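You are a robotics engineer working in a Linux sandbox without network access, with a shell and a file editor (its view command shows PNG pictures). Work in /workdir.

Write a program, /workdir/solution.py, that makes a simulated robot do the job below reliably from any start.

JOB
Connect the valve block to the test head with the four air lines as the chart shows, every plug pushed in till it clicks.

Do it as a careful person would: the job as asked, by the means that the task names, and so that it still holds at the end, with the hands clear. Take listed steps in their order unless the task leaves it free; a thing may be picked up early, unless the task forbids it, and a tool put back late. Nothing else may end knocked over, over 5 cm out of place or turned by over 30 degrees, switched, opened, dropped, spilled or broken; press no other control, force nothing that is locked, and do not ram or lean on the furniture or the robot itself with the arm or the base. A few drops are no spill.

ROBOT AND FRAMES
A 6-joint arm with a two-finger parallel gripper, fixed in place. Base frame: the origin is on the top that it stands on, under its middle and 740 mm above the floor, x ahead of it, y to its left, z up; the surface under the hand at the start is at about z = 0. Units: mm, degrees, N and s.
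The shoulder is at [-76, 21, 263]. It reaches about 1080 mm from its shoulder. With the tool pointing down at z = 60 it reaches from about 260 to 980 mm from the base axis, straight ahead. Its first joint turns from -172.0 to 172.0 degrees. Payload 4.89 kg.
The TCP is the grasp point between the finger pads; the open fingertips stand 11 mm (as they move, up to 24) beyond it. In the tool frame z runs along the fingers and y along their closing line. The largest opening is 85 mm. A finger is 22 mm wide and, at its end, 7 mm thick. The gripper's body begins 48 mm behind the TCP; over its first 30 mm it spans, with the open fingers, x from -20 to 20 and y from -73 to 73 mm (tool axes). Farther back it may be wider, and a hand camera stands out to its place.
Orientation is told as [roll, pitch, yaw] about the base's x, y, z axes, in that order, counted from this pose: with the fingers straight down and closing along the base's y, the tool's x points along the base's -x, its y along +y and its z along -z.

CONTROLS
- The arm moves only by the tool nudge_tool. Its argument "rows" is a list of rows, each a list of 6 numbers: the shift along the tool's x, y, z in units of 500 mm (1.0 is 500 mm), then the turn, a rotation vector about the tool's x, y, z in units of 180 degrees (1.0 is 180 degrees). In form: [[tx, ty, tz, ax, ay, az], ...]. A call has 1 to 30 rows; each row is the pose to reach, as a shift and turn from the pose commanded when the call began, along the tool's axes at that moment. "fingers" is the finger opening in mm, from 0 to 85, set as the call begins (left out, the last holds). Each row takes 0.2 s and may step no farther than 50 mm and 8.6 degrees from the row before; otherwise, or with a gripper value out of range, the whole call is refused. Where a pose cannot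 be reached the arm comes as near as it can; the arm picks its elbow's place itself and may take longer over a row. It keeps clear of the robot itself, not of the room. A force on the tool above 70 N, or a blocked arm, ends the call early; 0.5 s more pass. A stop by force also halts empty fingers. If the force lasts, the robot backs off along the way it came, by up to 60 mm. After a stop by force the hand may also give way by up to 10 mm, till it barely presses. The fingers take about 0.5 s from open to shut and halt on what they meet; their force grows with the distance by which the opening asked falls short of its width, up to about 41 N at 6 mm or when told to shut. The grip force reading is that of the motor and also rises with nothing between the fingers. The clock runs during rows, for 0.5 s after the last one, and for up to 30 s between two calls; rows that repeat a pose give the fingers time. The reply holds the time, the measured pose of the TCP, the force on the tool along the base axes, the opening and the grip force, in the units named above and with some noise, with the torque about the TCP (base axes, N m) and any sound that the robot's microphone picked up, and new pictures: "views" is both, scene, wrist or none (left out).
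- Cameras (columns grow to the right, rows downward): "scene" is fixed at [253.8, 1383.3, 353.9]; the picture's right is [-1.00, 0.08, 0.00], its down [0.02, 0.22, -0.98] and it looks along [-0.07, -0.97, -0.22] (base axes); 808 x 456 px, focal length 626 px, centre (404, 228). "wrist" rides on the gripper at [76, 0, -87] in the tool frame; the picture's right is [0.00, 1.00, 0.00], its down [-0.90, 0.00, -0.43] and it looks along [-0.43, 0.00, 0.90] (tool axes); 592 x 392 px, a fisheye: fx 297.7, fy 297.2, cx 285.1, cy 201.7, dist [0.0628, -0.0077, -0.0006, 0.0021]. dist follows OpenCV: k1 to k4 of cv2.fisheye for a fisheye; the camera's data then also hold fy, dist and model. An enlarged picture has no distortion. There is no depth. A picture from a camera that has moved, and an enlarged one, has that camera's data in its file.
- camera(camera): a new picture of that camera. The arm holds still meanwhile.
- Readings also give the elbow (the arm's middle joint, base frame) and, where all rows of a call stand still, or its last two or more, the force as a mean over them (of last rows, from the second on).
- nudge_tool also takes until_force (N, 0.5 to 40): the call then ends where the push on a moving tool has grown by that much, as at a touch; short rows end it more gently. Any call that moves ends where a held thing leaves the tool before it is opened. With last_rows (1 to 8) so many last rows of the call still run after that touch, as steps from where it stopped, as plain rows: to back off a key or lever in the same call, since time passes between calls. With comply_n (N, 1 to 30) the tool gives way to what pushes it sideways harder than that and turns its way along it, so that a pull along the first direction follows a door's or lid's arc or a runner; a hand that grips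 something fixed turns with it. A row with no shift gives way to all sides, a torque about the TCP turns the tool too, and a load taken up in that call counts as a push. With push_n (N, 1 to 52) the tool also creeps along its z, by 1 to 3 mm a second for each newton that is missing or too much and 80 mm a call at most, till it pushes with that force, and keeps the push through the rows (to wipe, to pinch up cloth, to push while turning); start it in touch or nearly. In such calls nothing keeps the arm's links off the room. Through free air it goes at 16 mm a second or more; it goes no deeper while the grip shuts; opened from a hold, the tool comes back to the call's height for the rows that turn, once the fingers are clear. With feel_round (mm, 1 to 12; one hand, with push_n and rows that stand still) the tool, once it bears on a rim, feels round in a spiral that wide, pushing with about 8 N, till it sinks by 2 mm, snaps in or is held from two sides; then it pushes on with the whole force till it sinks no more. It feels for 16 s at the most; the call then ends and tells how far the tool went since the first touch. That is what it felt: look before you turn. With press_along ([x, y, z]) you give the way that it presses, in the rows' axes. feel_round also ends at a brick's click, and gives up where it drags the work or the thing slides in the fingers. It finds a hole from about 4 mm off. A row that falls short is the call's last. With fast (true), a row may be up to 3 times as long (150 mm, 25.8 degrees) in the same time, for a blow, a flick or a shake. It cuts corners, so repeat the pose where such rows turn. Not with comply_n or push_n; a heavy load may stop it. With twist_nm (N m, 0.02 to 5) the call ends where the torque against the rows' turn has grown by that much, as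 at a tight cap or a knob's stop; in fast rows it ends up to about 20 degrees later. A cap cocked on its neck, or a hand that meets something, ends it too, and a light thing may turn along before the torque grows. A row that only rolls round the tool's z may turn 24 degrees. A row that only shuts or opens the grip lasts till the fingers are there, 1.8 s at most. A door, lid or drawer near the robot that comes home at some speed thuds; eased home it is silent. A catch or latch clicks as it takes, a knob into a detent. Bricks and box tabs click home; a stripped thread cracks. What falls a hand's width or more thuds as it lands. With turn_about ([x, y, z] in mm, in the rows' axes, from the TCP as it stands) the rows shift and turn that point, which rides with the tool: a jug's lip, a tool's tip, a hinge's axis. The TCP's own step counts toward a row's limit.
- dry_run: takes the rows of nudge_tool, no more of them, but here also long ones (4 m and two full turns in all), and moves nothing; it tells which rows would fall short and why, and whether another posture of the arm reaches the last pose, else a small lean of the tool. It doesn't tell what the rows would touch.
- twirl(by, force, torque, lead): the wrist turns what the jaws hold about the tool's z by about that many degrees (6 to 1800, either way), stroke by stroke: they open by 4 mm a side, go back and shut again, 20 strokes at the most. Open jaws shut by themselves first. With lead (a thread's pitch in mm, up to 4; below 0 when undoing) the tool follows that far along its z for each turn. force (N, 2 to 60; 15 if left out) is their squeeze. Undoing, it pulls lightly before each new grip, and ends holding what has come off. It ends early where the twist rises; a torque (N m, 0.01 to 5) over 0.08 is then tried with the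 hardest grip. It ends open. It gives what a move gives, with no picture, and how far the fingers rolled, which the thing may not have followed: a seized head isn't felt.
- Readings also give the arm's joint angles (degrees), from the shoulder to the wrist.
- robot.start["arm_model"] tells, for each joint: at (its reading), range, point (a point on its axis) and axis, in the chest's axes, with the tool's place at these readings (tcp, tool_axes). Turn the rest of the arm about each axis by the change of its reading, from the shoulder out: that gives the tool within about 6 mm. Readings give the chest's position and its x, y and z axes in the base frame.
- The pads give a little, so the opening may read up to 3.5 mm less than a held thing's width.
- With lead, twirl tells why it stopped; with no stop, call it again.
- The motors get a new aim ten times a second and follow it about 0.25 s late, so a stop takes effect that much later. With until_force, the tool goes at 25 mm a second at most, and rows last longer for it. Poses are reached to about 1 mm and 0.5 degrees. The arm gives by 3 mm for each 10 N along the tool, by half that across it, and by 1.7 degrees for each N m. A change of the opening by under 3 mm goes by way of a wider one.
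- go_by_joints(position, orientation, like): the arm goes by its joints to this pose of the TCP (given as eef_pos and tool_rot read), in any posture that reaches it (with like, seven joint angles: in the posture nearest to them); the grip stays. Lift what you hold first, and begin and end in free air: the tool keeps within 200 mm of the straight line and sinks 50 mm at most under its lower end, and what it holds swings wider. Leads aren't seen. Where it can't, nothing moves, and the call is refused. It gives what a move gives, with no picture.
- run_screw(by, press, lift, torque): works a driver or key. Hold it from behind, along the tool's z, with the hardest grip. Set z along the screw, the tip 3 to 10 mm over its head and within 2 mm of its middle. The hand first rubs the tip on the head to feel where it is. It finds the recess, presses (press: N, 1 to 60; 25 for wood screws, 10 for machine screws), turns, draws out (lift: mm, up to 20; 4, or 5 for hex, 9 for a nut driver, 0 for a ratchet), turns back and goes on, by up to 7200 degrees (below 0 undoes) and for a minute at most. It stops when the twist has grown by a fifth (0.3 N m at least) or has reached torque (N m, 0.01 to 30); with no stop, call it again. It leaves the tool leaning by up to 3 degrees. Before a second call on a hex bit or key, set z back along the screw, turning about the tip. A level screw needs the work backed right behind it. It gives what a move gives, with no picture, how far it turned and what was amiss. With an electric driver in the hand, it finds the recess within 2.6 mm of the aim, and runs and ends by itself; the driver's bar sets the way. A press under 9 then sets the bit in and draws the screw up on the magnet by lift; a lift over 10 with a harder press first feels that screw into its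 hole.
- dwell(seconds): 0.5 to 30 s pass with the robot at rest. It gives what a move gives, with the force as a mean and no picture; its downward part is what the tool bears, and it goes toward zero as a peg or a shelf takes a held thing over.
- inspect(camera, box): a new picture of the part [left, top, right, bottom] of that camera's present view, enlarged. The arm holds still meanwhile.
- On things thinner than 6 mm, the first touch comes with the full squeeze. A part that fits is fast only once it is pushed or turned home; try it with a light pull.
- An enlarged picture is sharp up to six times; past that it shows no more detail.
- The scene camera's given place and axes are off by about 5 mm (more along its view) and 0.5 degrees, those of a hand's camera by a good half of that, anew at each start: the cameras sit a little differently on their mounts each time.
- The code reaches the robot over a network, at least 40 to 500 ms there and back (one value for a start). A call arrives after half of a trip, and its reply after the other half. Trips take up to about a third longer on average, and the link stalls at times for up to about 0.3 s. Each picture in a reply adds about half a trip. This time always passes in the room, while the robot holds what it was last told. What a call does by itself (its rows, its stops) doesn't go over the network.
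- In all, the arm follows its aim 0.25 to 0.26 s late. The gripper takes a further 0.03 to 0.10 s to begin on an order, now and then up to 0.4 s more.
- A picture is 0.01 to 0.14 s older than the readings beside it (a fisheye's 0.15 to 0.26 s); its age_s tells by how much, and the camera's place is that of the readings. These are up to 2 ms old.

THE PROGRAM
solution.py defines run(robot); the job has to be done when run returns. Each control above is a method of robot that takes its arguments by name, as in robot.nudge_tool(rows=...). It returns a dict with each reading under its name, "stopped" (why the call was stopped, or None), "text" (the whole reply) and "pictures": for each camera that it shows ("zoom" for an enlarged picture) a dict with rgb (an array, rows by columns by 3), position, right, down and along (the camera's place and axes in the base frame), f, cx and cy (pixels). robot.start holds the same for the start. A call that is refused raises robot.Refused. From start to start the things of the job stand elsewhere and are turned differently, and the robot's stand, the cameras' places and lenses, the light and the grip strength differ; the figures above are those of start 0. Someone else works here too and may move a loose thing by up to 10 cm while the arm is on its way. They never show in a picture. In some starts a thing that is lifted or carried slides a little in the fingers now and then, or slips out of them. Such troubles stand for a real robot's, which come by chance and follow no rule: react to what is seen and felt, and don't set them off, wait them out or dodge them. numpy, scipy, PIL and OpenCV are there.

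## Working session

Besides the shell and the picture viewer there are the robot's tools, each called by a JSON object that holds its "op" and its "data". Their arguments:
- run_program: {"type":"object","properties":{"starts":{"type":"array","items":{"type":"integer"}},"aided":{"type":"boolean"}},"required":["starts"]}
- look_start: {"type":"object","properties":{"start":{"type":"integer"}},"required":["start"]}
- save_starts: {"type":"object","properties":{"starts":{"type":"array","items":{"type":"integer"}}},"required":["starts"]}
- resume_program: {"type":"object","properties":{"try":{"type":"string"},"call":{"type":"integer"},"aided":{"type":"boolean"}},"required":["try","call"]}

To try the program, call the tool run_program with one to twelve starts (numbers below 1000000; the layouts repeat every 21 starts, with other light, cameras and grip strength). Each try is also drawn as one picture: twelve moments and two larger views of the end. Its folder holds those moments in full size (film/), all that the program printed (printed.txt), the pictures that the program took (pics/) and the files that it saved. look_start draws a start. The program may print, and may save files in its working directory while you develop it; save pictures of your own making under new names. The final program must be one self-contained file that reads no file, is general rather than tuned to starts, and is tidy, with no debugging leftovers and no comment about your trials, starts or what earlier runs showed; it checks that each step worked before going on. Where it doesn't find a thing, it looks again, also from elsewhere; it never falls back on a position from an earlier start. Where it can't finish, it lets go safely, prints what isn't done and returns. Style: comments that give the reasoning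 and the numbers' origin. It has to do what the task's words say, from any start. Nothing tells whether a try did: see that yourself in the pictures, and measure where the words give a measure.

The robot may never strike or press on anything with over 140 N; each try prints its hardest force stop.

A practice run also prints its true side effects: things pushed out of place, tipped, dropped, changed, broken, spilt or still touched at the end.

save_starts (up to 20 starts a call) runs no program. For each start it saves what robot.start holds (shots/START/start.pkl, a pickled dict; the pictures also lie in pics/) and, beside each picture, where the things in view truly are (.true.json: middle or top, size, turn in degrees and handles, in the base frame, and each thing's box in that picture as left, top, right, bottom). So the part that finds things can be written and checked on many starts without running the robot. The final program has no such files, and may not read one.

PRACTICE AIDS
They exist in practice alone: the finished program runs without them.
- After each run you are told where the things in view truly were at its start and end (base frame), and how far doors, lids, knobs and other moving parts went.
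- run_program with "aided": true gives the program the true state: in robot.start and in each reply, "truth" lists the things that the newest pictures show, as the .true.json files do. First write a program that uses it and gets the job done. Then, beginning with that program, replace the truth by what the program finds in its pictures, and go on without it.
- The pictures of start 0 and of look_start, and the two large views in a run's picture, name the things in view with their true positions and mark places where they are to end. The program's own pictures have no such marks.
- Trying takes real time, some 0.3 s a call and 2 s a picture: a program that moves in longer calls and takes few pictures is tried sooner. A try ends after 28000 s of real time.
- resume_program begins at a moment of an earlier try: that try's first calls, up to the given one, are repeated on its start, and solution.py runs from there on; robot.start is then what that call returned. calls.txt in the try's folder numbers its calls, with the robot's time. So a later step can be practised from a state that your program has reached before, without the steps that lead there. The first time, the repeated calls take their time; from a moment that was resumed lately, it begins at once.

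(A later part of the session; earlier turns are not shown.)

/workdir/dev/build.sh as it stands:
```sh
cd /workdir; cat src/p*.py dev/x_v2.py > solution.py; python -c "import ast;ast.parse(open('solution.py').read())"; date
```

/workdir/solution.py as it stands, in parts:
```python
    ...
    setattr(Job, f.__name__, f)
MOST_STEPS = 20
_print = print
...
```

View /workdir/dev/a.png

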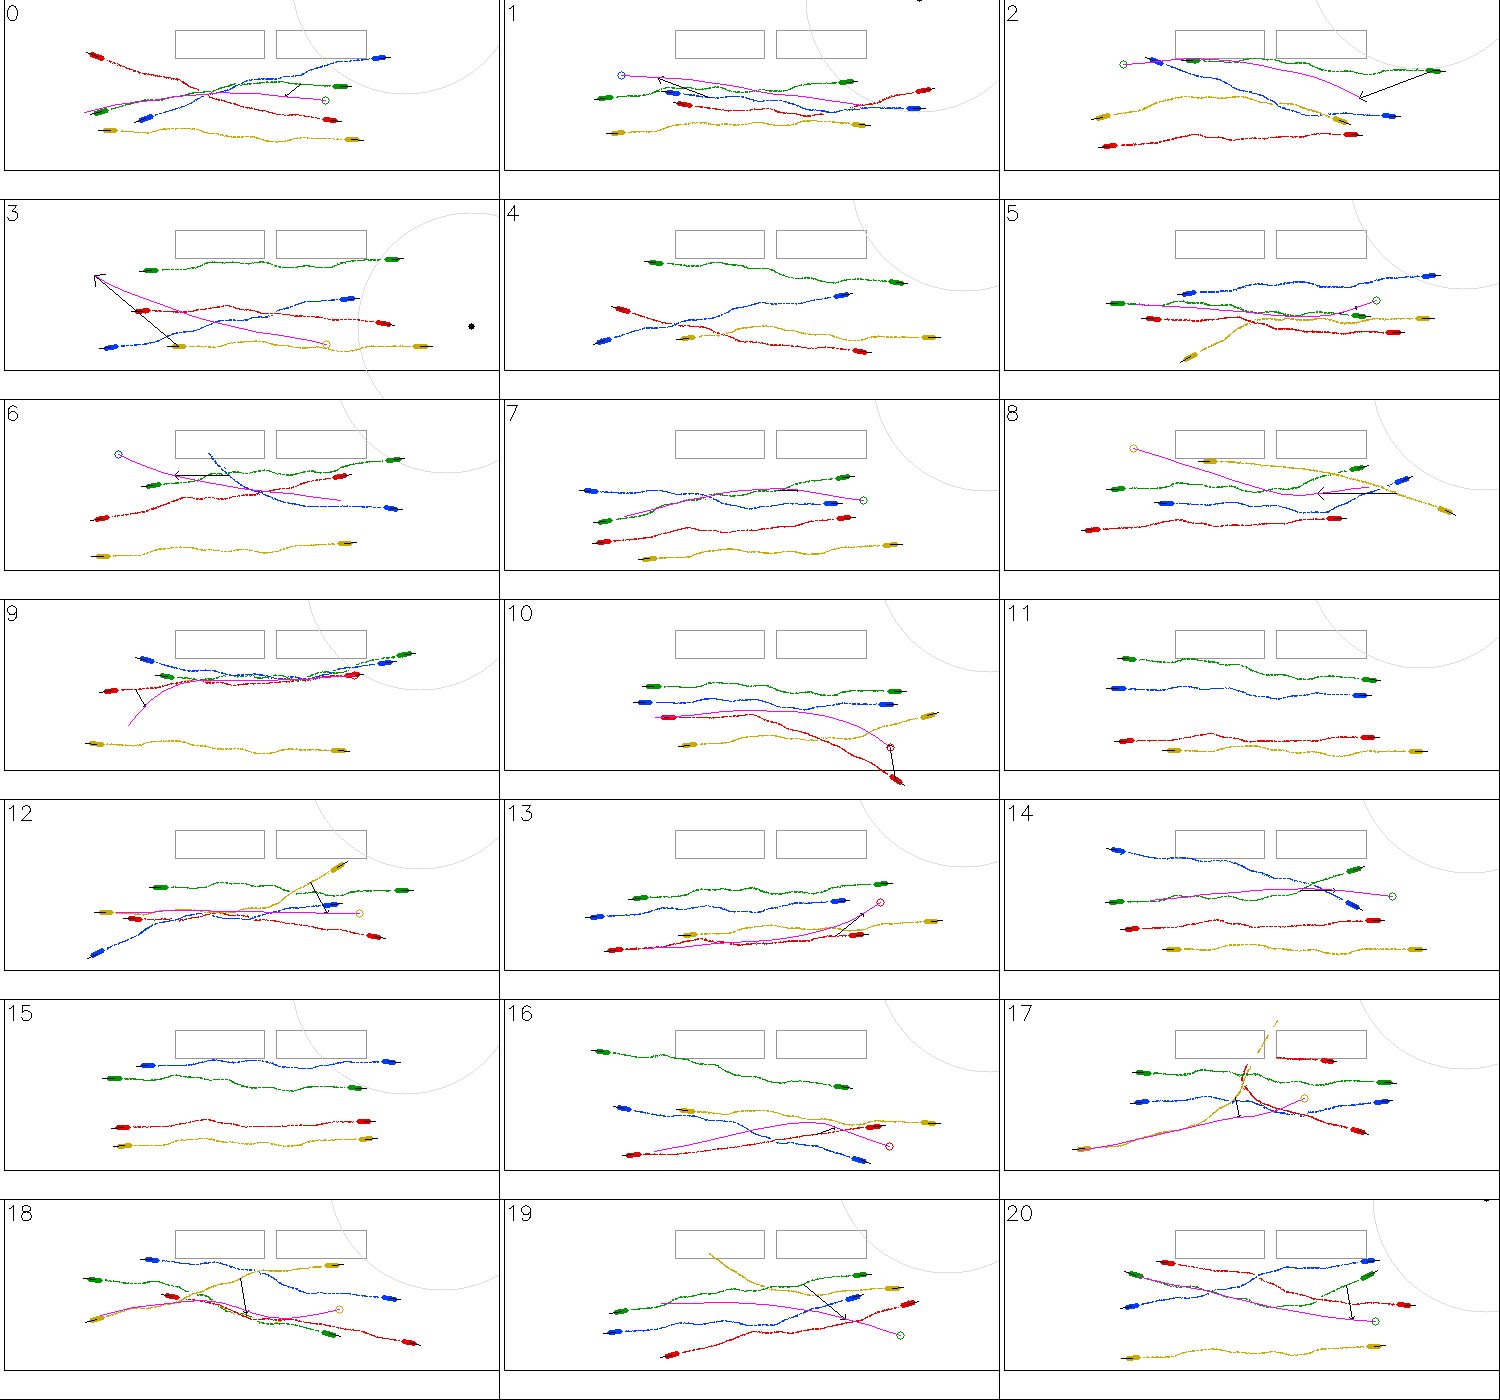

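```bash
cd /workdir; sed -i 's/^MOST_STEPS = 20/MOST_STEPS = 26/' dev/x_v2.py; sh dev/build.sh; python -c "import ast;ast.parse(open('solution.py').read())"
```

```text
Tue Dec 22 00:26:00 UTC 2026
```

{"op": "run_program", "data": {"starts": [29,38,31,26,28,34,35,36,37,39,40,41]}}

```text
start 29: the program ran to its end; ended at 584 s after 310 calls; force stops 0; side effects: none; picture: runs/033_start29/film.png
truly, at the start (base frame, mm): blue air line middle [515.0, 290.0, 4.0]; blue air plug middle [790.0, 290.0, 7.0], turned 87.0 degrees; blue air plug middle [250.0, 237.0, 7.0], turned 108.0 degrees; yellow air line middle [417.0, 233.0, 8.0]; yellow air plug middle [691.0, 196.0, 7.0], turned 90.0 degrees; yellow air plug middle [151.0, 308.0, 7.0], turned -112.0 degrees; green air line middle [623.0, 249.0, 4.0]; green air plug middle [898.0, 259.0, 7.0], turned 89.0 degrees; green air plug middle [351.0, 210.0, 7.0], turned 101.0 degrees; red air line middle [679.0, 337.0, 4.0]; red air plug middle [955.0, 350.0, 7.0], turned 89.0 degrees; red air plug middle [403.0, 325.0, 7.0], turned -86.0 degrees
truly, at the end (base frame, mm): blue air line middle [565.0, 321.0, 20.0]; blue air plug middle [725.0, 196.0, 40.0], turned 7.0 degrees; blue air plug middle [415.0, 196.0, 40.0], turned 175.0 degrees; yellow air line middle [563.0, 331.0, 25.0]; yellow air plug middle [685.0, 197.0, 40.0], turned -178.0 degrees; yellow air plug middle [494.0, 196.0, 40.0], turned -38.0 degrees; green air line middle [534.0, 321.0, 26.0]; green air plug middle [645.0, 196.0, 40.0], turned 0.0 degrees; green air plug middle [375.0, 196.0, 40.0], turned -1.0 degrees; red air line middle [550.0, 331.0, 26.0]; red air plug middle [605.0, 196.0, 40.0], turned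 -61.0 degrees; red air plug middle [455.0, 196.0, 40.0], turned 1.0 degrees
bench [724.6 185.4   0. ] -179.99 [ 2.07 -0.06  3.21  0.22 -0.11 -0.08] {'r': (3, 5), 'g': (2, 7), 'y': (1, 4), 'b': (0, 6)}
     by (460 -83 4) w 7.0 shift (-180 0) 30 lift 41 score -2 True
  t29 tow yellow 1 (36 -11 9) seen -> True
     by (264 -54 4) w 7.0 shift (61 -51) -30 lift 37 score 6 True
  t88 tow green 7 (371 -25 7) seen -> True
     at (293 -131 105)     grip -> None 0 []
  t135 connect red 5 (320 -140 7) 2 -> None
     by (320 -140 7) w 14.0 shift (8 -44) 0 lift 35 score 38 True
  t148 tow red 5 (320 -140 7) seen -> True
     lean -18 room 12.0 slip [0.0, 0.0] [-0.4 13.2 0.0 F12 snap]
  t187 connect red 5 (329 -190 7) -4 -> True
     lean 18 room 12.0 slip [0.0, 0.0] [-0.2 10.1 -0.2 F-3] [-0.2 13.1 -0.1 F9 snap]
  t234 connect red 3 (-171 -166 7) 168 -> True
     lean 18 room 12.0 slip [2.8, 0.6] [-0.0 14.0 0.3 F9 snap]
  t279 connect blue 0 (-63 -104 8) 179 -> True
     lean -30 room 12.0 slip [-0.0, 0.0] [-0.4 13.3 0.0 F13 snap]
  t319 connect blue 6 (471 -63 7) 13 -> True
     by (374 -274 -3) w 14.0 shift (40 69) 0 lift 46 score 34 True
  t364 tow green 7 (374 -274 -3) seen -> True
     lean -18 room 12.0 slip [-0.0, 0.0] [0.0 -1.9 0.3 F2] [-0.4 13.0 0.3 F10 snap]
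  t413 connect yellow 4 (397 -72 7) 7 -> True
     lean 18 room 12.0 slip [0.0, 0.0] [-0.3 11.1 0.3 F-5] [-0.1 12.4 0.2 F10 snap]
  t460 connect yellow 1 (-131 6 7) 140 -> True
     lean -30 room 12.0 slip [-0.0, 0.0] [-0.3 13.1 -0.1 F12 snap]
  t501 connect green 7 (387 -193 7) -21 -> True
     lean 18 room 12.0 slip [0.0, -0.0] [-0.2 13.2 0.2 F2 snap]
  t545 connect green 2 (-87 -47 7) 154 -> True
all four lines are connected as the chart shows

start 38: the program ran to its end; ended at 1599 s after 639 calls; force stops 0; side effects: al yellow line a on the floor; al yellow line b on the floor; picture: runs/033_start38/film.png
truly, at the start (base frame, mm): blue air line middle [520.0, 343.0, 4.0]; blue air plug middle [795.0, 338.0, 7.0], turned 93.0 degrees; blue air plug middle [246.0, 337.0, 7.0], turned 96.0 degrees; yellow air line middle [676.0, 357.0, 27.0]; yellow air plug middle [926.0, 443.0, 7.0], turned -86.0 degrees; yellow air plug middle [496.0, 176.0, 74.0], turned -162.0 degrees; green air line middle [515.0, 282.0, 4.0]; green air plug middle [791.0, 271.0, 7.0], turned 80.0 degrees; green air plug middle [239.0, 293.0, 7.0], turned 84.0 degrees; red air line middle [468.0, 306.0, 35.0]; red air plug middle [370.0, 243.0, 13.0], turned 130.0 degrees; red air plug middle [300.0, 403.0, 8.0], turned -110.0 degrees
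truly, at the end (base frame, mm): blue air line middle [516.0, 370.0, 20.0]; blue air plug middle [675.0, 246.0, 40.0], turned -178.0 degrees; blue air plug middle [365.0, 247.0, 40.0], turned 14.0 degrees; green air line middle [453.0, 377.0, 19.0]; green air plug middle [595.0, 247.0, 40.0], turned -77.0 degrees; green air plug middle [325.0, 246.0, 40.0], turned -179.0 degrees; red air line middle [473.0, 385.0, 21.0]; red air plug middle [405.0, 246.0, 40.0], turned -179.0 degrees; red air plug middle [555.0, 246.0, 40.0], turned -180.0 degrees
iled yellow (-32 -386 4) t 1017
     close look failed yellow (-3 -386 4) t 1030
     close look failed yellow (-57 -406 4) t 1045
  t1010 tow yellow 4 (286 -190 18) unseen -> None
     close look failed yellow (10 -433 4) t 1072
     close look failed yellow (85 -424 4) t 1088
     close look failed yellow (-11 -464 4) t 1097
  t1063 tow yellow 1 (-64 -562 4) unseen -> None
     close look failed yellow (17 -429 4) t 1108
     close look failed yellow (-7 -456 4) t 1118
     close look failed yellow (87 -423 4) t 1128
  t1097 tow yellow 4 (291 -193 11) unseen -> None
     close look failed yellow (137 -409 4) t 1176
     close look failed yellow (28 -430 4) t 1187
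     close look failed yellow (11 -462 4) t 1198
  t1154 tow yellow 1 (-42 -563 4) unseen -> None
     close look failed yellow (15 -454 4) t 1211
     close look failed yellow (67 -412 4) t 1220
     close look failed yellow (112 -412 4) t 1227
  t1198 tow yellow 4 (291 -192 11) unseen -> None
     close look failed yellow (282 -203 10) t 1291
     by (254 -219 9) w 7.0 shift (-61 51) 30 lift 42 score 28 True
     t 1305 heard None stop stopped in row 4: the force on the tool changed by as much a F (1 0 1) at (258 -216 28) gap 19.3
     t 1306 heard None stop stopped in row 1: the force on the tool changed by as much a F (-0 1 2) at (259 -216 28) gap 19.3
     at (260 -215 72)     grip -> False 1 [(0, np.float64(-7.1), 19.0)]
  t1282 tow yellow 1 (107 -124 17) unseen -> False
  t1359 tow yellow 1 (109 -130 18) unseen -> None
  t1359 tow yellow 4 (562 -20 4) unseen -> None
  t1408 tow yellow 1 (-40 146 21) unseen -> None
  t1408 tow yellow 4 (289 -196 4) unseen -> None
  t1451 tow yellow 1 (-8 161 21) unseen -> None
  t1451 tow yellow 4 (291 -193 6) unseen -> None
     close look failed yellow (-45 -451 4) t 1479
     close look failed yellow (-30 -429 4) t 1489
     close look failed yellow (8 -422 4) t 1499
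  t1471 tow yellow 1 (-103 -533 4) unseen -> None
     close look failed yellow (-44 -448 4) t 1508
     close look failed yellow (14 -422 4) t 1517
     close look failed yellow (-22 -424 4) t 1525
  t1499 tow yellow 4 (299 -190 4) unseen -> None
     close look failed yellow (124 -156 20) t 1588
  t1574 tow yellow 1 (14 170 21) unseen -> None
     close look failed yellow (125 -161 21) t 1595
  t1588 tow yellow 4 (288 -195 6) unseen -> None
stopped: no plug is left that can be gripped
not done: the yellow line isn't in valve port 2
not done: the yellow line isn't in the head's first port

start 31: the program ran to its end; ended at 472 s after 263 calls; force stops 0; side effects: none; picture: runs/033_start31/film.png
truly, at the start (base frame, mm): blue air line middle [389.0, -511.0, 4.0]; blue air plug middle [386.0, -787.0, 7.0], turned -4.0 degrees; blue air plug middle [392.0, -234.0, 7.0], turned -2.0 degrees; yellow air line middle [462.0, -412.0, 4.0]; yellow air plug middle [484.0, -687.0, 7.0], turned 3.0 degrees; yellow air plug middle [417.0, -141.0, 7.0], turned 13.0 degrees; green air line middle [356.0, -492.0, 4.0]; green air plug middle [350.0, -769.0, 7.0], turned -10.0 degrees; green air plug middle [362.0, -216.0, 7.0], turned -5.0 degrees; red air line middle [458.0, -465.0, 5.0]; red air plug middle [420.0, -734.0, 7.0], turned 179.0 degrees; red air plug middle [564.0, -214.0, -8.0], turned 39.0 degrees
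truly, at the end (base frame, mm): blue air line middle [418.0, -514.0, 19.0]; blue air plug middle [294.0, -675.0, 40.0], turned 106.0 degrees; blue air plug middle [294.0, -365.0, 40.0], turned 90.0 degrees; yellow air line middle [425.0, -507.0, 23.0]; yellow air plug middle [295.0, -635.0, 40.0], turned 97.0 degrees; yellow air plug middle [295.0, -445.0, 40.0], turned 93.0 degrees; green air line middle [426.0, -462.0, 20.0]; green air plug middle [295.0, -595.0, 40.0], turned 89.0 degrees; green air plug middle [294.0, -325.0, 40.0], turned 78.0 degrees; red air line middle [435.0, -470.0, 21.0]; red air plug middle [294.0, -555.0, 40.0], turned 95.0 degrees; red air plug middle [295.0, -405.0, 40.0], turned -88.0 degrees
bench [ 284.5 -674.9    0. ] 90.08 [-1.68  0.76 -0.81  0.15  0.18  0.  ] {'r': (3, 5), 'g': (2, 7), 'y': (1, 4), 'b': (0, 6)}
     by (460 -279 -8) w 14.0 shift (-14 79) 0 lift 100 score 35 True
  t56 tow red 5 (460 -279 -8) seen -> True
     lean 18 room 7.5 slip [0.0, -0.0] [0.0 13.2 -0.1 F12 snap]
  t110 connect red 3 (-85 -139 7) -174 -> True
     lean -18 room 4.1 slip [0.0, 0.0] [-0.3 13.7 -0.2 F9 snap]
  t152 connect red 5 (558 -163 7) 5 -> True
     lean 18 room 12.0 slip [-0.0, 0.0] [0.1 12.8 0.1 F10 snap]
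  t202 connect yellow 1 (-7 -199 7) 154 -> True
     lean -18 room 12.0 slip [0.0, -0.0] [-0.1 11.1 0.2 F-3] [-0.1 13.8 0.1 F9 snap]
  t243 connect yellow 4 (477 -184 7) 13 -> True
     lean 18 room 5.3 slip [0.0, -0.0] [0.0 13.2 0.2 F0 snap]
  t295 connect blue 0 (-110 -102 7) 179 -> True
     lean -30 room 1.7 slip [-0.0, 0.0] [-0.2 13.8 0.3 F12 snap]
  t335 connect blue 6 (459 -102 7) 15 -> True
     lean -30 room 12.0 slip [-0.0, 0.0] [-0.2 9.6 0.6 F-0] [-0.5 13.9 -0.2 F10 snap]
  t382 connect green 7 (457 -78 7) -2 -> True
     lean 18 room 12.0 slip [0.0, -0.0] [-0.1 12.6 -0.2 F10 snap]
  t431 connect green 2 (-98 -55 7) 160 -> True
all four lines are connected as the chart shows

start 26: the program ran to its end; ended at 520 s after 307 calls; force stops 0; side effects: none; picture: runs/033_start26/film.png
truly, at the start (base frame, mm): blue air line middle [414.0, 246.0, 4.0]; blue air plug middle [690.0, 266.0, 7.0], turned 91.0 degrees; blue air plug middle [138.0, 226.0, 7.0], turned 93.0 degrees; yellow air line middle [427.0, 338.0, 4.0]; yellow air plug middle [685.0, 412.0, 7.0], turned 118.0 degrees; yellow air plug middle [152.0, 324.0, 7.0], turned 89.0 degrees; green air line middle [574.0, 301.0, 4.0]; green air plug middle [851.0, 289.0, 7.0], turned 83.0 degrees; green air plug middle [298.0, 318.0, 7.0], turned -95.0 degrees; red air line middle [495.0, 341.0, 5.0]; red air plug middle [770.0, 324.0, 7.0], turned -93.0 degrees; red air plug middle [219.0, 356.0, 7.0], turned 89.0 degrees
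truly, at the end (base frame, mm): blue air line middle [510.0, 321.0, 20.0]; blue air plug middle [675.0, 197.0, 40.0], turned -179.0 degrees; blue air plug middle [365.0, 197.0, 40.0], turned 149.0 degrees; yellow air line middle [512.0, 330.0, 24.0]; yellow air plug middle [635.0, 196.0, 40.0], turned -118.0 degrees; yellow air plug middle [445.0, 196.0, 40.0], turned 5.0 degrees; green air line middle [471.0, 323.0, 20.0]; green air plug middle [595.0, 196.0, 40.0], turned 180.0 degrees; green air plug middle [325.0, 196.0, 40.0], turned 6.0 degrees; red air line middle [477.0, 337.0, 22.0]; red air plug middle [555.0, 196.0, 40.0], turned -165.0 degrees; red air plug middle [405.0, 196.0, 40.0], turned 2.0 degrees
bench [675.1 185.1   0. ] -179.99 [-0.71  1.61  0.4   0.09 -0.07  0.08] {'r': (3, 5), 'g': (2, 7), 'y': (1, 4), 'b': (0, 6)}
     lean -18 room 5.4 slip [-0.0, 0.0] [0.0 13.2 -0.3 F9 snap]
  t31 connect red 5 (454 -171 7) -1 -> True
     by (-147 -123 7) w 14.0 shift (-40 69) 0 lift 35 score 36 True
     at (-133 -128 73)     grip -> False 1 [(0, np.float64(-1.0), 19.0)]
  t76 tow red 3 (-147 -123 7) seen -> False
     by (-59 -153 4) w 7.0 shift (0 0) 30 lift 35 score 30 True
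  t105 tow red 3 (-147 -123 7) seen -> True
     lean 18 room 12.0 slip [0.0, 0.0] [-0.6 -1.9 -0.3 F-0] [0.1 12.9 -0.5 F12 snap]
  t142 connect red 3 (-160 -162 7) 174 -> True
     lean 18 room 12.0 slip [-0.0, 0.0] [0.2 8.5 1.3 F-1] [0.4 12.4 0.9 F13 snap]
  t187 connect yellow 1 (-10 -225 7) -152 -> True
     at (479 -138 69)     grip -> False 1 [(-18, np.float64(12.0), 26.0)]
  t231 connect yellow 4 (498 -136 7) 11 -> False
     t 273 heard None stop stopped in row 4: the force on the tool changed by as much a F (1 1 4) at (488 -138 26) gap 26.5
     lean -18 room 12.0 slip [-0.0, 0.0] [0.2 0.3 0.8 F-0] [-1.7 0.5 -2.0 F2] [-0.5 0.3 2.1 F1] [-1.5 0.5 0.3 F1] [3.2 0.3 0.1 F1] [-0.8 0.4 -4.9 F3] [-1.2 0.3 4.6 F1] [-2.5 0.7 -1.3 F3] [0.6 9.1 -2.3 F-1] [0.6 13.2 -2.1 F13 snap]
  t258 connect yellow 4 (497 -136 7) 12 -> True
     lean -30 room 12.0 slip [0.0, -0.0] [0.1 13.1 -0.3 F0 snap]
  t343 connect green 7 (375 -133 7) -6 -> True
     lean 18 room 12.0 slip [-0.0, 0.0] [0.1 12.6 -0.1 F10 snap]
  t388 connect green 2 (-102 -108 7) 165 -> True
     t 446 heard None stop stopped in row 4: the force on the tool changed by as much a F (-0 -0 1) at (521 -42 26) gap 25.8
     lean -30 room 12.0 slip [-0.0, 0.0] [-0.2 10.5 0.2 F-2] [0.0 12.3 0.3 F9 snap]
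  t427 connect blue 6 (535 -42 7) 3 -> True
     lean 18 room 12.0 slip [-0.0, 0.0] [0.1 10.6 0.3 F-5] [0.0 11.8 0.0 F9 snap]
  t479 connect blue 0 (-72 -57 7) 143 -> True
all four lines are connected as the chart shows

start 28: the program ran to its end; ended at 641 s after 302 calls; force stops 0; side effects: none; picture: runs/033_start28/film.png
truly, at the start (base frame, mm): blue air line middle [685.0, 280.0, 5.0]; blue air plug middle [961.0, 262.0, 7.0], turned -93.0 degrees; blue air plug middle [410.0, 291.0, 7.0], turned 91.0 degrees; yellow air line middle [551.0, 400.0, 4.0]; yellow air plug middle [827.0, 416.0, 7.0], turned -79.0 degrees; yellow air plug middle [275.0, 384.0, 7.0], turned 91.0 degrees; green air line middle [657.0, 276.0, 4.0]; green air plug middle [929.0, 330.0, 7.0], turned -77.0 degrees; green air plug middle [384.0, 231.0, 7.0], turned 89.0 degrees; red air line middle [656.0, 351.0, 4.0]; red air plug middle [931.0, 378.0, 7.0], turned 93.0 degrees; red air plug middle [381.0, 324.0, 7.0], turned -84.0 degrees
truly, at the end (base frame, mm): blue air line middle [566.0, 319.0, 18.0]; blue air plug middle [725.0, 197.0, 40.0], turned -177.0 degrees; blue air plug middle [415.0, 196.0, 39.0], turned 166.0 degrees; yellow air line middle [567.0, 331.0, 23.0]; yellow air plug middle [685.0, 196.0, 40.0], turned -8.0 degrees; yellow air plug middle [495.0, 196.0, 40.0], turned 3.0 degrees; green air line middle [522.0, 321.0, 24.0]; green air plug middle [645.0, 196.0, 40.0], turned 180.0 degrees; green air plug middle [375.0, 197.0, 40.0], turned -178.0 degrees; red air line middle [522.0, 337.0, 23.0]; red air plug middle [605.0, 196.0, 40.0], turned 0.0 degrees; red air plug middle [455.0, 196.0, 40.0], turned 1.0 degrees
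bench [724.6 185.5   0. ] -179.93 [-1.85  0.01  1.84 -0.12 -0.14  0.07] {'r': (3, 5), 'g': (2, 7), 'y': (1, 4), 'b': (0, 6)}
     by (189 -76 4) w 7.0 shift (45 0) -30 lift 37 score 12 True
  t37 tow green 7 (339 -46 7) seen -> True
     lean 18 room 12.0 slip [-0.0, 0.0] [-0.1 9.9 0.8 F-3] [-0.2 12.3 0.5 F9 snap]
  t82 connect yellow 1 (-100 -230 7) -177 -> True
     lean -18 room 12.0 slip [0.0, 0.0] [-0.4 13.6 0.0 F10 snap]
  t151 connect yellow 4 (473 -195 7) 12 -> True
     at (313 -128 106)     grip -> None 0 []
  t205 connect red 5 (342 -139 7) 5 -> None
     by (342 -139 7) w 14.0 shift (8 -44) 0 lift 35 score 38 True
     at (340 -141 75)     grip -> False 1 [(0, np.float64(-2.4), 19.0)]
  t218 tow red 5 (342 -139 7) seen -> False
     by (342 -139 7) w 14.0 shift (8 -44) 0 lift 35 score 38 True
  t256 tow red 5 (342 -139 7) seen -> True
     lean -18 room 12.0 slip [0.0, -0.0] [0.0 0.9 -0.2 F1] [0.8 13.6 -2.5 F9 snap]
  t312 connect red 5 (352 -187 7) -3 -> True
     lean 18 room 12.0 slip [0.0, 0.0] [-0.5 12.7 0.3 F11 snap]
  t369 connect red 3 (-167 -187 7) 171 -> True
     lean 18 room 12.0 slip [-0.0, 0.0] [-0.1 11.2 0.2 F-3] [-0.1 11.7 0.1 F9 snap]
  t420 connect blue 0 (-234 -76 7) 178 -> True
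     lean -30 room 12.0 slip [0.0, 0.0] [0.2 1.6 -0.7 F1] [-0.1 8.8 -2.7 F0] [-0.1 11.9 -2.2 F16] [-0.3 13.8 -1.4 F25 snap]
  t468 connect blue 6 (382 -67 7) 31 -> True
     lean 18 room 12.0 slip [0.0, -0.0] [-0.4 9.8 0.8 F-4] [-0.2 12.1 0.7 F10 snap]
  t532 connect green 2 (-154 -97 8) -171 -> True
     lean -30 room 12.0 slip [-0.0, 0.0] [-0.3 12.5 -0.5 F9 snap]
  t584 connect green 7 (474 -93 7) 17 -> True
all four lines are connected as the chart shows

start 34: the program ran to its end; ended at 487 s after 270 calls; force stops 0; side effects: none; picture: runs/033_start34/film.png
truly, at the start (base frame, mm): blue air line middle [621.0, 353.0, 4.0]; blue air plug middle [896.0, 371.0, 7.0], turned 91.0 degrees; blue air plug middle [345.0, 335.0, 7.0], turned 92.0 degrees; yellow air line middle [410.0, 396.0, 4.0]; yellow air plug middle [686.0, 412.0, 7.0], turned -79.0 degrees; yellow air plug middle [134.0, 381.0, 7.0], turned 91.0 degrees; green air line middle [523.0, 312.0, 4.0]; green air plug middle [799.0, 329.0, 7.0], turned 85.0 degrees; green air plug middle [247.0, 296.0, 7.0], turned 90.0 degrees; red air line middle [579.0, 429.0, 4.0]; red air plug middle [855.0, 446.0, 7.0], turned 91.0 degrees; red air plug middle [303.0, 412.0, 7.0], turned -86.0 degrees
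truly, at the end (base frame, mm): blue air line middle [511.0, 369.0, 19.0]; blue air plug middle [675.0, 246.0, 40.0], turned -178.0 degrees; blue air plug middle [365.0, 246.0, 40.0], turned 177.0 degrees; yellow air line middle [509.0, 378.0, 23.0]; yellow air plug middle [635.0, 246.0, 40.0], turned -48.0 degrees; yellow air plug middle [445.0, 246.0, 40.0], turned 0.0 degrees; green air line middle [466.0, 376.0, 20.0]; green air plug middle [595.0, 246.0, 40.0], turned 22.0 degrees; green air plug middle [325.0, 246.0, 40.0], turned -174.0 degrees; red air line middle [472.0, 387.0, 21.0]; red air plug middle [555.0, 246.0, 40.0], turned -6.0 degrees; red air plug middle [405.0, 246.0, 40.0], turned 0.0 degrees
bench [675.  235.9   0. ] -179.93 [ 1.03  0.42 -2.   -0.06 -0.02  0.14] {'r': (3, 5), 'g': (2, 7), 'y': (1, 4), 'b': (0, 6)}
     by (300 -180 4) w 7.0 shift (34 29) 30 lift 35 score 32 True
     t 53 heard None stop stopped in row 4: the force on the tool changed by as much a F (-0 0 0) at (293 -182 24) gap 11.9
  t32 tow red 5 (369 -177 7) seen -> True
     lean -18 room 8.7 slip [0.0, 0.0] [-0.1 9.8 0.3 F1] [-0.0 12.7 -0.2 F10 snap]
  t74 connect red 5 (399 -122 7) 23 -> True
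     lean 18 room 12.0 slip [0.0, -0.0] [-0.2 13.2 0.3 F10 snap]
  t124 connect red 3 (-147 -207 7) 170 -> True
     at (16 -174 68)     grip -> False 1 [(18, np.float64(12.0), 26.0)]
  t169 connect yellow 1 (-9 -176 7) -176 -> False
     lean 18 room 12.0 slip [0.0, 0.0] [0.3 12.3 0.4 F1 snap]
  t198 connect yellow 1 (-9 -177 7) -176 -> True
     lean -18 room 12.0 slip [0.0, -0.0] [-0.0 14.3 0.2 F10 snap]
  t240 connect yellow 4 (497 -150 7) 10 -> True
     lean -30 room 4.2 slip [-0.0, 0.0] [-0.1 11.4 0.6 F-4] [-0.1 11.6 0.6 F9] [-0.1 11.6 0.7 F6] [-0.0 11.6 0.6 F-0] [0.4 9.4 0.9 F0] [0.2 9.4 0.9 F0] [0.1 11.5 0.5 F17 snap]
  t290 connect blue 6 (328 -100 7) 3 -> True
     lean 18 room 7.6 slip [0.0, 0.0] [0.2 13.6 -0.4 F10 snap]
  t348 connect blue 0 (-141 -129 7) 167 -> True
     lean 18 room 12.0 slip [0.0, 0.0] [0.1 10.0 0.6 F-4] [-0.0 13.0 0.2 F10 snap]
  t388 connect green 2 (-122 -93 7) -176 -> True
     lean -30 room 12.0 slip [0.0, -0.0] [0.2 11.1 0.9 F-4] [0.1 13.0 0.8 F9 snap]
  t435 connect green 7 (472 -51 7) 31 -> True
all four lines are connected as the chart shows

start 35: the program ran to its end; ended at 424 s after 247 calls; force stops 0; side effects: none; picture: runs/033_start35/film.png
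truly, at the start (base frame, mm): blue air line middle [315.0, -526.0, 4.0]; blue air plug middle [270.0, -799.0, 7.0], turned 173.0 degrees; blue air plug middle [395.0, -263.0, 7.0], turned 155.0 degrees; yellow air line middle [494.0, -396.0, 4.0]; yellow air plug middle [495.0, -672.0, 7.0], turned -172.0 degrees; yellow air plug middle [494.0, -119.0, 7.0], turned -2.0 degrees; green air line middle [370.0, -526.0, 5.0]; green air plug middle [388.0, -802.0, 7.0], turned -179.0 degrees; green air plug middle [314.0, -258.0, 8.0], turned 36.0 degrees; red air line middle [439.0, -491.0, 4.0]; red air plug middle [448.0, -767.0, 7.0], turned -1.0 degrees; red air plug middle [430.0, -214.0, 7.0], turned -177.0 degrees
truly, at the end (base frame, mm): blue air line middle [420.0, -464.0, 20.0]; blue air plug middle [296.0, -625.0, 40.0], turned 95.0 degrees; blue air plug middle [296.0, -315.0, 40.0], turned 97.0 degrees; yellow air line middle [431.0, -466.0, 21.0]; yellow air plug middle [296.0, -585.0, 40.0], turned -100.0 degrees; yellow air plug middle [296.0, -395.0, 40.0], turned -87.0 degrees; green air line middle [422.0, -425.0, 22.0]; green air plug middle [296.0, -545.0, 40.0], turned -88.0 degrees; green air plug middle [296.0, -275.0, 40.0], turned -91.0 degrees; red air line middle [437.0, -425.0, 24.0]; red air plug middle [296.0, -505.0, 40.0], turned -86.0 degrees; red air plug middle [296.0, -355.0, 40.0], turned -88.0 degrees
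bench [ 285.4 -624.3    0. ] 89.98 [ 2.28  1.58 -3.12 -0.04 -0.01  0.43] {'r': (3, 5), 'g': (2, 7), 'y': (1, 4), 'b': (0, 6)}
     by (240 -79 7) w 7.0 shift (80 0) -30 lift 37 score 28 True
  t32 tow green 7 (365 -30 7) seen -> True
     lean 18 room 12.0 slip [0.0, 0.0] [-0.7 13.2 -0.1 F12 snap]
  t73 connect yellow 1 (-45 -209 7) 180 -> True
     lean -18 room 12.0 slip [0.0, -0.0] [-0.6 13.8 -0.1 F9 snap]
  t112 connect yellow 4 (482 -215 7) 2 -> True
     lean -18 room 11.0 slip [0.0, -0.0] [-0.6 13.7 -0.5 F10 snap]
  t159 connect red 5 (409 -145 7) 1 -> True
     lean 18 room 12.0 slip [0.0, -0.0] [-0.5 13.1 0.2 F13 snap]
  t203 connect red 3 (-167 -158 7) 172 -> True
     lean 18 room 12.0 slip [0.0, -0.0] [-0.6 13.1 -0.5 F11 snap]
  t246 connect green 2 (-93 -127 7) -170 -> True
     lean -30 room 12.0 slip [0.0, -0.0] [-0.8 10.0 0.5 F1] [-0.3 13.3 0.4 F11 snap]
  t291 connect green 7 (475 -42 7) 23 -> True
     lean 18 room 12.0 slip [0.0, 0.0] [-0.5 8.9 -0.2 F1] [-0.5 12.8 -0.0 F12 snap]
  t336 connect blue 0 (-171 15 7) 170 -> True
     lean -30 room 12.0 slip [0.0, 0.0] [-0.7 10.5 0.4 F1] [-0.6 13.5 0.1 F9 snap]
  t375 connect blue 6 (442 -83 7) 25 -> True
all four lines are connected as the chart shows

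start 36: the program ran to its end; ended at 495 s after 298 calls; force stops 1, the hardest at 70 N; side effects: none; picture: runs/033_start36/film.png
truly, at the start (base frame, mm): blue air line middle [145.0, 357.0, 4.0]; blue air plug middle [338.0, 556.0, 7.0], turned 133.0 degrees; blue air plug middle [-47.0, 159.0, 7.0], turned 134.0 degrees; yellow air line middle [56.0, 520.0, 4.0]; yellow air plug middle [245.0, 722.0, 7.0], turned -36.0 degrees; yellow air plug middle [-134.0, 319.0, 7.0], turned 135.0 degrees; green air line middle [167.0, 442.0, 4.0]; green air plug middle [370.0, 630.0, 7.0], turned 125.0 degrees; green air plug middle [-36.0, 254.0, 7.0], turned 130.0 degrees; red air line middle [87.0, 494.0, 4.0]; red air plug middle [277.0, 695.0, 7.0], turned 134.0 degrees; red air plug middle [-104.0, 294.0, 7.0], turned -43.0 degrees
truly, at the end (base frame, mm): blue air line middle [74.0, 418.0, 22.0]; blue air plug middle [268.0, 474.0, 40.0], turned -108.0 degrees; blue air plug middle [48.0, 256.0, 39.0], turned 47.0 degrees; yellow air line middle [59.0, 458.0, 22.0]; yellow air plug middle [240.0, 446.0, 40.0], turned 21.0 degrees; yellow air plug middle [105.0, 312.0, 39.0], turned 56.0 degrees; green air line middle [41.0, 421.0, 23.0]; green air plug middle [212.0, 418.0, 40.0], turned 35.0 degrees; green air plug middle [21.0, 228.0, 40.0], turned 46.0 degrees; red air line middle [40.0, 446.0, 24.0]; red air plug middle [184.0, 389.0, 40.0], turned 41.0 degrees; red air plug middle [78.0, 284.0, 40.0], turned 44.0 degrees
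bench [275.4 467.1   0. ] -134.93 [-0.64 -1.97 -4.01  0.15  0.22  0.1 ] {'r': (3, 5), 'g': (2, 7), 'y': (1, 4), 'b': (0, 6)}
     lean -18 room 8.7 slip [0.0, -0.0] [0.0 11.7 -0.3 F-3] [0.1 13.0 -0.5 F9 snap]
  t29 connect yellow 4 (392 -186 7) 1 -> True
     lean 18 room 6.5 slip [-0.0, 0.0] [-0.0 12.6 0.2 F0 snap]
  t77 connect yellow 1 (-196 -192 7) 167 -> True
     lean -18 room 12.0 slip [0.0, 0.0] [0.1 14.4 -0.2 F13 snap]
  t118 connect red 5 (388 -147 7) 1 -> True
     lean 18 room 12.0 slip [-0.0, 0.0] [-0.1 11.8 -0.1 F-0 snap]
  t165 connect red 3 (-171 -155 7) 170 -> True
     by (218 -76 4) w 7.0 shift (-14 -79) 0 lift 35 score 30 True
     t 236 heard None stop stopped in row 1: the force on the tool passed its limit at  F (-2 1 1) at (214 -73 27) gap 5.3
  t208 tow green 7 (369 -70 7) seen -> True
     lean -30 room 12.0 slip [0.0, 0.0] [0.7 -1.8 -0.3 F-1] [0.4 0.7 0.5 F2] [0.1 9.1 -2.1 F-0] [-0.2 12.8 -1.7 F13 snap]
  t262 connect green 7 (355 -129 7) 6 -> True
     lean 18 room 12.0 slip [0.0, 0.0] [0.2 13.0 -0.2 F1 snap]
  t315 connect green 2 (-99 -68 7) 158 -> True
     lean 18 room 12.0 slip [0.0, -0.0] [0.3 12.8 0.0 F1 snap]
  t354 connect blue 0 (-104 -19 7) -179 -> True
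     by (312 -81 4) w 7.0 shift (-117 -43) -60 lift 35 score 10 True
  t397 tow blue 6 (442 -3 7) seen -> True
     lean -30 room 7.6 slip [0.0, 0.0] [-1.0 0.7 1.3 F2] [-0.2 12.0 -1.8 F-6 snap]
  t444 connect blue 6 (364 -147 9) -6 -> True
all four lines are connected as the chart shows

start 37: the program ran to its end; ended at 435 s after 247 calls; force stops 0; side effects: none; picture: runs/033_start37/film.png
truly, at the start (base frame, mm): blue air line middle [452.0, -563.0, 4.0]; blue air plug middle [402.0, -835.0, 7.0], turned -19.0 degrees; blue air plug middle [519.0, -295.0, 7.0], turned -21.0 degrees; yellow air line middle [422.0, -415.0, 4.0]; yellow air plug middle [407.0, -691.0, 7.0], turned -6.0 degrees; yellow air plug middle [435.0, -138.0, 7.0], turned -7.0 degrees; green air line middle [313.0, -610.0, 4.0]; green air plug middle [273.0, -884.0, 7.0], turned -17.0 degrees; green air plug middle [353.0, -336.0, 7.0], turned -11.0 degrees; red air line middle [480.0, -538.0, 8.0]; red air plug middle [507.0, -814.0, 7.0], turned 3.0 degrees; red air plug middle [442.0, -263.0, 7.0], turned -175.0 degrees
truly, at the end (base frame, mm): blue air line middle [417.0, -505.0, 21.0]; blue air plug middle [296.0, -675.0, 40.0], turned 93.0 degrees; blue air plug middle [296.0, -365.0, 40.0], turned -67.0 degrees; yellow air line middle [428.0, -509.0, 23.0]; yellow air plug middle [296.0, -635.0, 40.0], turned -104.0 degrees; yellow air plug middle [296.0, -445.0, 40.0], turned -90.0 degrees; green air line middle [426.0, -467.0, 21.0]; green air plug middle [296.0, -595.0, 40.0], turned 91.0 degrees; green air plug middle [296.0, -325.0, 40.0], turned 91.0 degrees; red air line middle [436.0, -475.0, 20.0]; red air plug middle [296.0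, -555.0, 40.0], turned -96.0 degrees; red air plug middle [296.0, -405.0, 40.0], turned -89.0 degrees
bench [ 285.2 -675.     0. ] 90.0 [ 1.49 -0.31  0.98 -0.16  0.31  0.2 ] {'r': (3, 5), 'g': (2, 7), 'y': (1, 4), 'b': (0, 6)}
     lean -30 room 12.0 slip [-0.0, -0.0] [-0.2 10.7 -0.1 F-2] [-0.2 13.3 -0.0 F9 snap]
  t35 connect blue 6 (378 -233 7) -17 -> True
     lean 18 room 12.0 slip [0.0, -0.0] [0.0 13.0 -0.3 F10 snap]
  t82 connect blue 0 (-139 -121 7) 162 -> True
     lean 18 room 12.0 slip [0.0, 0.0] [0.0 13.1 -0.5 F-0 snap]
  t121 connect red 3 (-113 -229 7) -176 -> True
     lean -30 room 1.0 slip [-0.0, 0.0] [0.3 9.4 0.7 F1] [0.3 13.2 0.8 F9 snap]
  t166 connect red 5 (525 -159 7) 25 -> True
     by (6 -124 8) w 14.0 shift (-45 0) 0 lift 35 score 38 True
  t216 tow yellow 1 (6 -124 8) seen -> True
     lean 18 room 9.9 slip [0.0, -0.0] [-0.1 13.6 0.0 F10 snap]
  t254 connect yellow 1 (-40 -123 7) 178 -> True
     lean -18 room 12.0 slip [0.0, 0.0] [0.1 13.6 -0.2 F11 snap]
  t294 connect yellow 4 (480 -141 7) 11 -> True
     lean 18 room 12.0 slip [-2.7, -0.6] [0.1 10.5 -0.6 F1 snap]
  t340 connect green 2 (-206 12 7) 173 -> True
     lean -30 room 12.0 slip [0.0, 0.0] [0.2 10.9 0.1 F-5] [-0.0 12.4 0.2 F9 snap]
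  t383 connect green 7 (448 -60 7) 37 -> True
all four lines are connected as the chart shows

start 39: the program ran to its end; ended at 568 s after 320 calls; force stops 0; side effects: none; picture: runs/033_start39/film.png
truly, at the start (base frame, mm): blue air line middle [450.0, 235.0, 4.0]; blue air plug middle [721.0, 192.0, 7.0], turned 83.0 degrees; blue air plug middle [178.0, 280.0, 7.0], turned 84.0 degrees; yellow air line middle [579.0, 258.0, 10.0]; yellow air plug middle [846.0, 327.0, 7.0], turned -79.0 degrees; yellow air plug middle [308.0, 204.0, 7.0], turned 97.0 degrees; green air line middle [581.0, 290.0, 4.0]; green air plug middle [850.0, 237.0, 7.0], turned 84.0 degrees; green air plug middle [314.0, 360.0, 7.0], turned 74.0 degrees; red air line middle [405.0, 329.0, 6.0]; red air plug middle [675.0, 274.0, 7.0], turned -106.0 degrees; red air plug middle [133.0, 380.0, 8.0], turned 96.0 degrees; air line chart middle [847.0, -47.0, 133.0], turned -158.0 degrees
truly, at the end (base frame, mm): blue air line middle [460.0, 306.0, 19.0]; blue air plug middle [625.0, 196.0, 40.0], turned -179.0 degrees; blue air plug middle [315.0, 196.0, 40.0], turned 180.0 degrees; yellow air line middle [521.0, 319.0, 32.0]; yellow air plug middle [585.0, 196.0, 40.0], turned 178.0 degrees; yellow air plug middle [395.0, 196.0, 39.0], turned -165.0 degrees; green air line middle [426.0, 305.0, 20.0]; green air plug middle [545.0, 196.0, 40.0], turned -178.0 degrees; green air plug middle [275.0, 196.0, 40.0], turned 4.0 degrees; red air line middle [432.0, 306.0, 28.0]; red air plug middle [505.0, 197.0, 40.0], turned 170.0 degrees; red air plug middle [354.0, 196.0, 40.0], turned -178.0 degrees
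bench [625.2 185.9   0. ] -179.92 [ 1.48 -2.22  0.01 -0.28 -0.06  0.1 ] {'r': (3, 5), 'g': (2, 7), 'y': (1, 4), 'b': (0, 6)}
     by (206 -32 10) w 7.0 shift (-8 -44) -30 lift 35 score 5 True
  t30 tow yellow 4 (315 -19 7) seen -> True
     lean -18 room 12.0 slip [0.0, 0.0] [-0.7 1.3 1.3 F0] [1.0 9.5 -1.5 F-3] [0.8 12.1 -1.7 F10] [0.7 14.3 -1.7 F17 snap]
  t69 connect red 5 (490 -195 7) -11 -> True
     by (-124 -74 7) w 14.0 shift (-40 69) 0 lift 35 score 26 True
     at (-113 -79 77)     grip -> False 1 [(0, np.float64(-1.9), 26.0)]
  t122 tow red 3 (-124 -74 7) seen -> False
     by (-32 -133 4) w 7.0 shift (-40 69) 0 lift 35 score 18 True
  t153 tow red 3 (-124 -74 8) seen -> True
     lean 18 room 12.0 slip [3.1, 0.7] [0.2 11.3 -2.2 F-2] [0.5 12.1 -1.7 F14] [0.4 12.2 -1.1 F11] [0.3 12.2 -1.1 F0] [0.5 11.2 2.4 F0] [0.5 11.0 2.4 F0] [0.2 14.2 0.9 F11 snap]
  t200 connect red 3 (-157 1 7) 142 -> True
     lean -30 room 9.1 slip [-0.0, 0.0] [-0.1 9.3 -1.4 F0] [0.1 13.4 -0.1 F11 snap]
  t252 connect green 7 (308 -174 7) -14 -> True
     lean 18 room 12.0 slip [0.0, -0.0] [0.2 13.2 0.1 F1 snap]
  t297 connect green 2 (-96 -90 7) 159 -> True
     lean -30 room 12.0 slip [0.0, -0.0] [0.2 10.5 0.1 F-2] [0.0 13.2 0.1 F9 snap]
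  t336 connect blue 6 (445 -94 7) -6 -> True
     by (-19 -57 4) w 7.0 shift (-23 -39) 30 lift 35 score 31 True
  t381 tow blue 0 (-62 -23 7) seen -> True
     lean 18 room 12.0 slip [0.0, 0.0] [0.2 13.4 -0.1 F1 snap]
  t429 connect blue 0 (-91 -82 7) 162 -> True
     lean 18 room 12.0 slip [0.0, 0.0] [-0.0 13.2 -0.3 F9 snap]
  t468 connect yellow 1 (-81 -177 7) 179 -> True
     lean -30 room 12.0 slip [-0.0, 0.0] [0.7 1.0 1.2 F2] [0.0 8.6 -2.1 F-1] [0.3 10.2 -2.1 F17] [-0.2 13.8 -2.0 F27 snap]
  t508 connect yellow 4 (451 -35 7) 33 -> True
all four lines are connected as the chart shows

start 40: the program ran to its end; ended at 625 s after 302 calls; force stops 0; side effects: none; picture: runs/033_start40/film.png
truly, at the start (base frame, mm): blue air line middle [430.0, -480.0, 4.0]; blue air plug middle [456.0, -755.0, 7.0], turned 1.0 degrees; blue air plug middle [376.0, -211.0, 7.0], turned 16.0 degrees; yellow air line middle [332.0, -382.0, 31.0]; yellow air plug middle [209.0, -580.0, 129.0], turned -64.0 degrees; yellow air plug middle [355.0, -121.0, 7.0], turned -178.0 degrees; green air line middle [363.0, -469.0, 7.0]; green air plug middle [409.0, -742.0, 7.0], turned 8.0 degrees; green air plug middle [325.0, -195.0, 7.0], turned -175.0 degrees; red air line middle [452.0, -355.0, 4.0]; red air plug middle [508.0, -626.0, 7.0], turned 10.0 degrees; red air plug middle [391.0, -86.0, 7.0], turned 0.0 degrees
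truly, at the end (base frame, mm): blue air line middle [420.0, -414.0, 27.0]; blue air plug middle [295.0, -575.0, 40.0], turned 97.0 degrees; blue air plug middle [295.0, -265.0, 40.0], turned -100.0 degrees; yellow air line middle [433.0, -434.0, 20.0]; yellow air plug middle [295.0, -535.0, 40.0], turned -90.0 degrees; yellow air plug middle [295.0, -345.0, 40.0], turned -90.0 degrees; green air line middle [425.0, -353.0, 19.0]; green air plug middle [295.0, -495.0, 40.0], turned 92.0 degrees; green air plug middle [295.0, -225.0, 40.0], turned -87.0 degrees; red air line middle [436.0, -381.0, 20.0]; red air plug middle [295.0, -455.0, 40.0], turned 95.0 degrees; red air plug middle [295.0, -304.0, 40.0], turned -82.0 degrees
bench [ 284.6 -575.3    0. ] 90.08 [-0.5  -0.44  2.79  0.03 -0.39 -0.08] {'r': (3, 5), 'g': (2, 7), 'y': (1, 4), 'b': (0, 6)}
     lean 18 room 12.0 slip [0.0, 0.0] [0.5 13.2 0.2 F9 snap]
  t57 connect yellow 1 (-4 74 128) 124 -> True
     by (348 -58 9) w 7.0 shift (63 -108) -30 lift 35 score 15 True
  t102 tow green 7 (390 -33 7) seen -> True
     lean -30 room 12.0 slip [0.0, 0.0] [0.2 13.0 -0.5 F13 snap]
  t174 connect green 7 (462 -167 7) -2 -> True
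     lean 18 room 10.2 slip [0.0, 0.0] [0.5 13.4 -0.2 F11 snap]
  t224 connect green 2 (-101 -128 7) 177 -> True
     lean 18 room 12.0 slip [0.0, 0.0] [0.5 13.0 -0.5 F14 snap]
  t287 connect red 3 (-35 -220 8) 176 -> True
     lean -18 room 12.0 slip [0.0, 0.0] [1.2 10.5 -1.2 F-2] [1.0 13.2 -1.0 F11 snap]
  t339 connect red 5 (510 -104 7) 39 -> True
     at (475 -73 94)     grip -> None 0 []
  t400 connect yellow 4 (484 -43 7) 13 -> None
     by (398 -69 4) w 7.0 shift (0 0) -60 lift 35 score 30 True
  t412 tow yellow 4 (484 -43 7) seen -> True
     lean -18 room 12.0 slip [0.0, -0.0] [0.7 11.1 -0.3 F-3] [0.8 13.2 -0.5 F9 snap]
  t462 connect yellow 4 (494 -58 7) 19 -> True
     lean -30 room 12.0 slip [0.0, 0.0] [0.3 10.6 0.0 F-4] [0.1 13.3 -0.1 F10 snap]
  t524 connect blue 6 (350 -240 7) 3 -> True
     lean 18 room 12.0 slip [0.0, -0.0] [0.7 13.2 0.3 F13 snap]
  t582 connect blue 0 (-129 -184 7) 171 -> True
all four lines are connected as the chart shows

start 41: the program ran to its end; ended at 858 s after 401 calls; force stops 0; side effects: none; picture: runs/033_start41/film.png
truly, at the start (base frame, mm): blue air line middle [598.0, 192.0, 6.0]; blue air plug middle [868.0, 248.0, 8.0], turned 115.0 degrees; blue air plug middle [326.0, 144.0, 8.0], turned -97.0 degrees; yellow air line middle [589.0, 351.0, 4.0]; yellow air plug middle [865.0, 365.0, 7.0], turned -80.0 degrees; yellow air plug middle [312.0, 338.0, 7.0], turned 91.0 degrees; green air line middle [590.0, 219.0, 5.0]; green air plug middle [859.0, 175.0, 7.0], turned -107.0 degrees; green air plug middle [328.0, 176.0, 7.0], turned 115.0 degrees; red air line middle [516.0, 203.0, 5.0]; red air plug middle [786.0, 148.0, 7.0], turned 80.0 degrees; red air plug middle [245.0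, 244.0, 7.0], turned -93.0 degrees
truly, at the end (base frame, mm): blue air line middle [572.0, 270.0, 21.0]; blue air plug middle [725.0, 147.0, 40.0], turned 101.0 degrees; blue air plug middle [415.0, 146.0, 40.0], turned -1.0 degrees; yellow air line middle [568.0, 282.0, 24.0]; yellow air plug middle [685.0, 146.0, 40.0], turned -23.0 degrees; yellow air plug middle [495.0, 146.0, 40.0], turned 1.0 degrees; green air line middle [530.0, 273.0, 26.0]; green air plug middle [645.0, 146.0, 40.0], turned 177.0 degrees; green air plug middle [375.0, 147.0, 40.0], turned -6.0 degrees; red air line middle [526.0, 287.0, 22.0]; red air plug middle [605.0, 146.0, 40.0], turned 2.0 degrees; red air plug middle [455.0, 146.0, 40.0], turned 0.0 degrees
bench [725.2 135.6   0. ] -179.94 [ 0.04  1.67  3.9   0.24  0.28 -0.16] {'r': (3, 5), 'g': (2, 7), 'y': (1, 4), 'b': (0, 6)}
     lean 18 room 12.0 slip [0.0, 0.0] [0.3 13.4 -0.5 F12 snap]
  t37 connect yellow 1 (-137 -229 7) -177 -> True
     lean -18 room 12.0 slip [0.0, -0.0] [0.2 13.0 -0.1 F11 snap]
  t83 connect yellow 4 (456 -195 7) 18 -> True
     by (347 -64 4) w 7.0 shift (14 -79) -30 lift 35 score 21 True
  t136 tow green 7 (395 -42 7) seen -> True
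     lean 18 room 12.0 slip [0.0, 0.0] [0.3 12.7 -0.6 F13 snap]
  t182 connect green 2 (-125 -65 7) 174 -> True
     by (220 -130 4) w 7.0 shift (-125 0) 0 lift 37 score 12 True
  t228 tow green 7 (439 -137 7) seen -> True
     by (15 -60 4) w 7.0 shift (-8 -44) -60 lift 37 score -71 False
  t270 tow blue 6 (338 -7 8) seen -> True
     by (206 -87 4) w 7.0 shift (-23 -39) 0 lift 38 score 13 True
  t318 tow blue 6 (321 -33 8) seen -> True
     by (332 -123 11) w 14.0 shift (-8 -44) -30 lift 35 score 28 True
  t364 tow green 7 (332 -123 11) seen -> True
     by (160 -165 4) w 7.0 shift (42 15) -60 lift 35 score 7 True
  t418 tow green 7 (340 -133 7) seen -> True
     lean -30 room 4.9 slip [0.0, 0.0] [-0.1 11.0 -0.9 F-4] [0.3 12.6 -0.0 F9 snap]
  t462 connect green 7 (383 -98 7) 29 -> True
     by (275 -105 7) w 7.0 shift (75 -27) 30 lift 36 score 31 True
  t517 tow blue 6 (324 -103 7) seen -> True
     lean 18 room 12.0 slip [2.4, 0.5] [0.2 14.6 -0.9 F9 snap]
  t571 connect blue 0 (-112 -38 7) 149 -> True
     by (417 -155 7) w 14.0 shift (8 44) 0 lift 35 score 50 True
  t616 tow blue 6 (417 -155 7) seen -> True
     lean -30 room 12.0 slip [0.0, -0.0] [0.1 10.6 0.1 F-3] [0.1 13.2 -0.1 F10 snap]
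  t669 connect blue 6 (426 -110 7) 12 -> True
     lean -18 room 12.0 slip [0.0, 0.0] [0.1 10.9 0.1 F-5] [0.3 13.1 -0.2 F9 snap]
  t721 connect red 5 (478 -167 7) -5 -> True
     by (-91 -5 7) w 14.0 shift (-34 -29) 0 lift 35 score 38 True
  t774 tow red 3 (-91 -5 7) seen -> True
     lean 18 room 12.0 slip [0.0, 0.0] [0.1 12.8 0.2 F12 snap]
  t810 connect red 3 (-130 -44 7) 147 -> True
all four lines are connected as the chart shows
```

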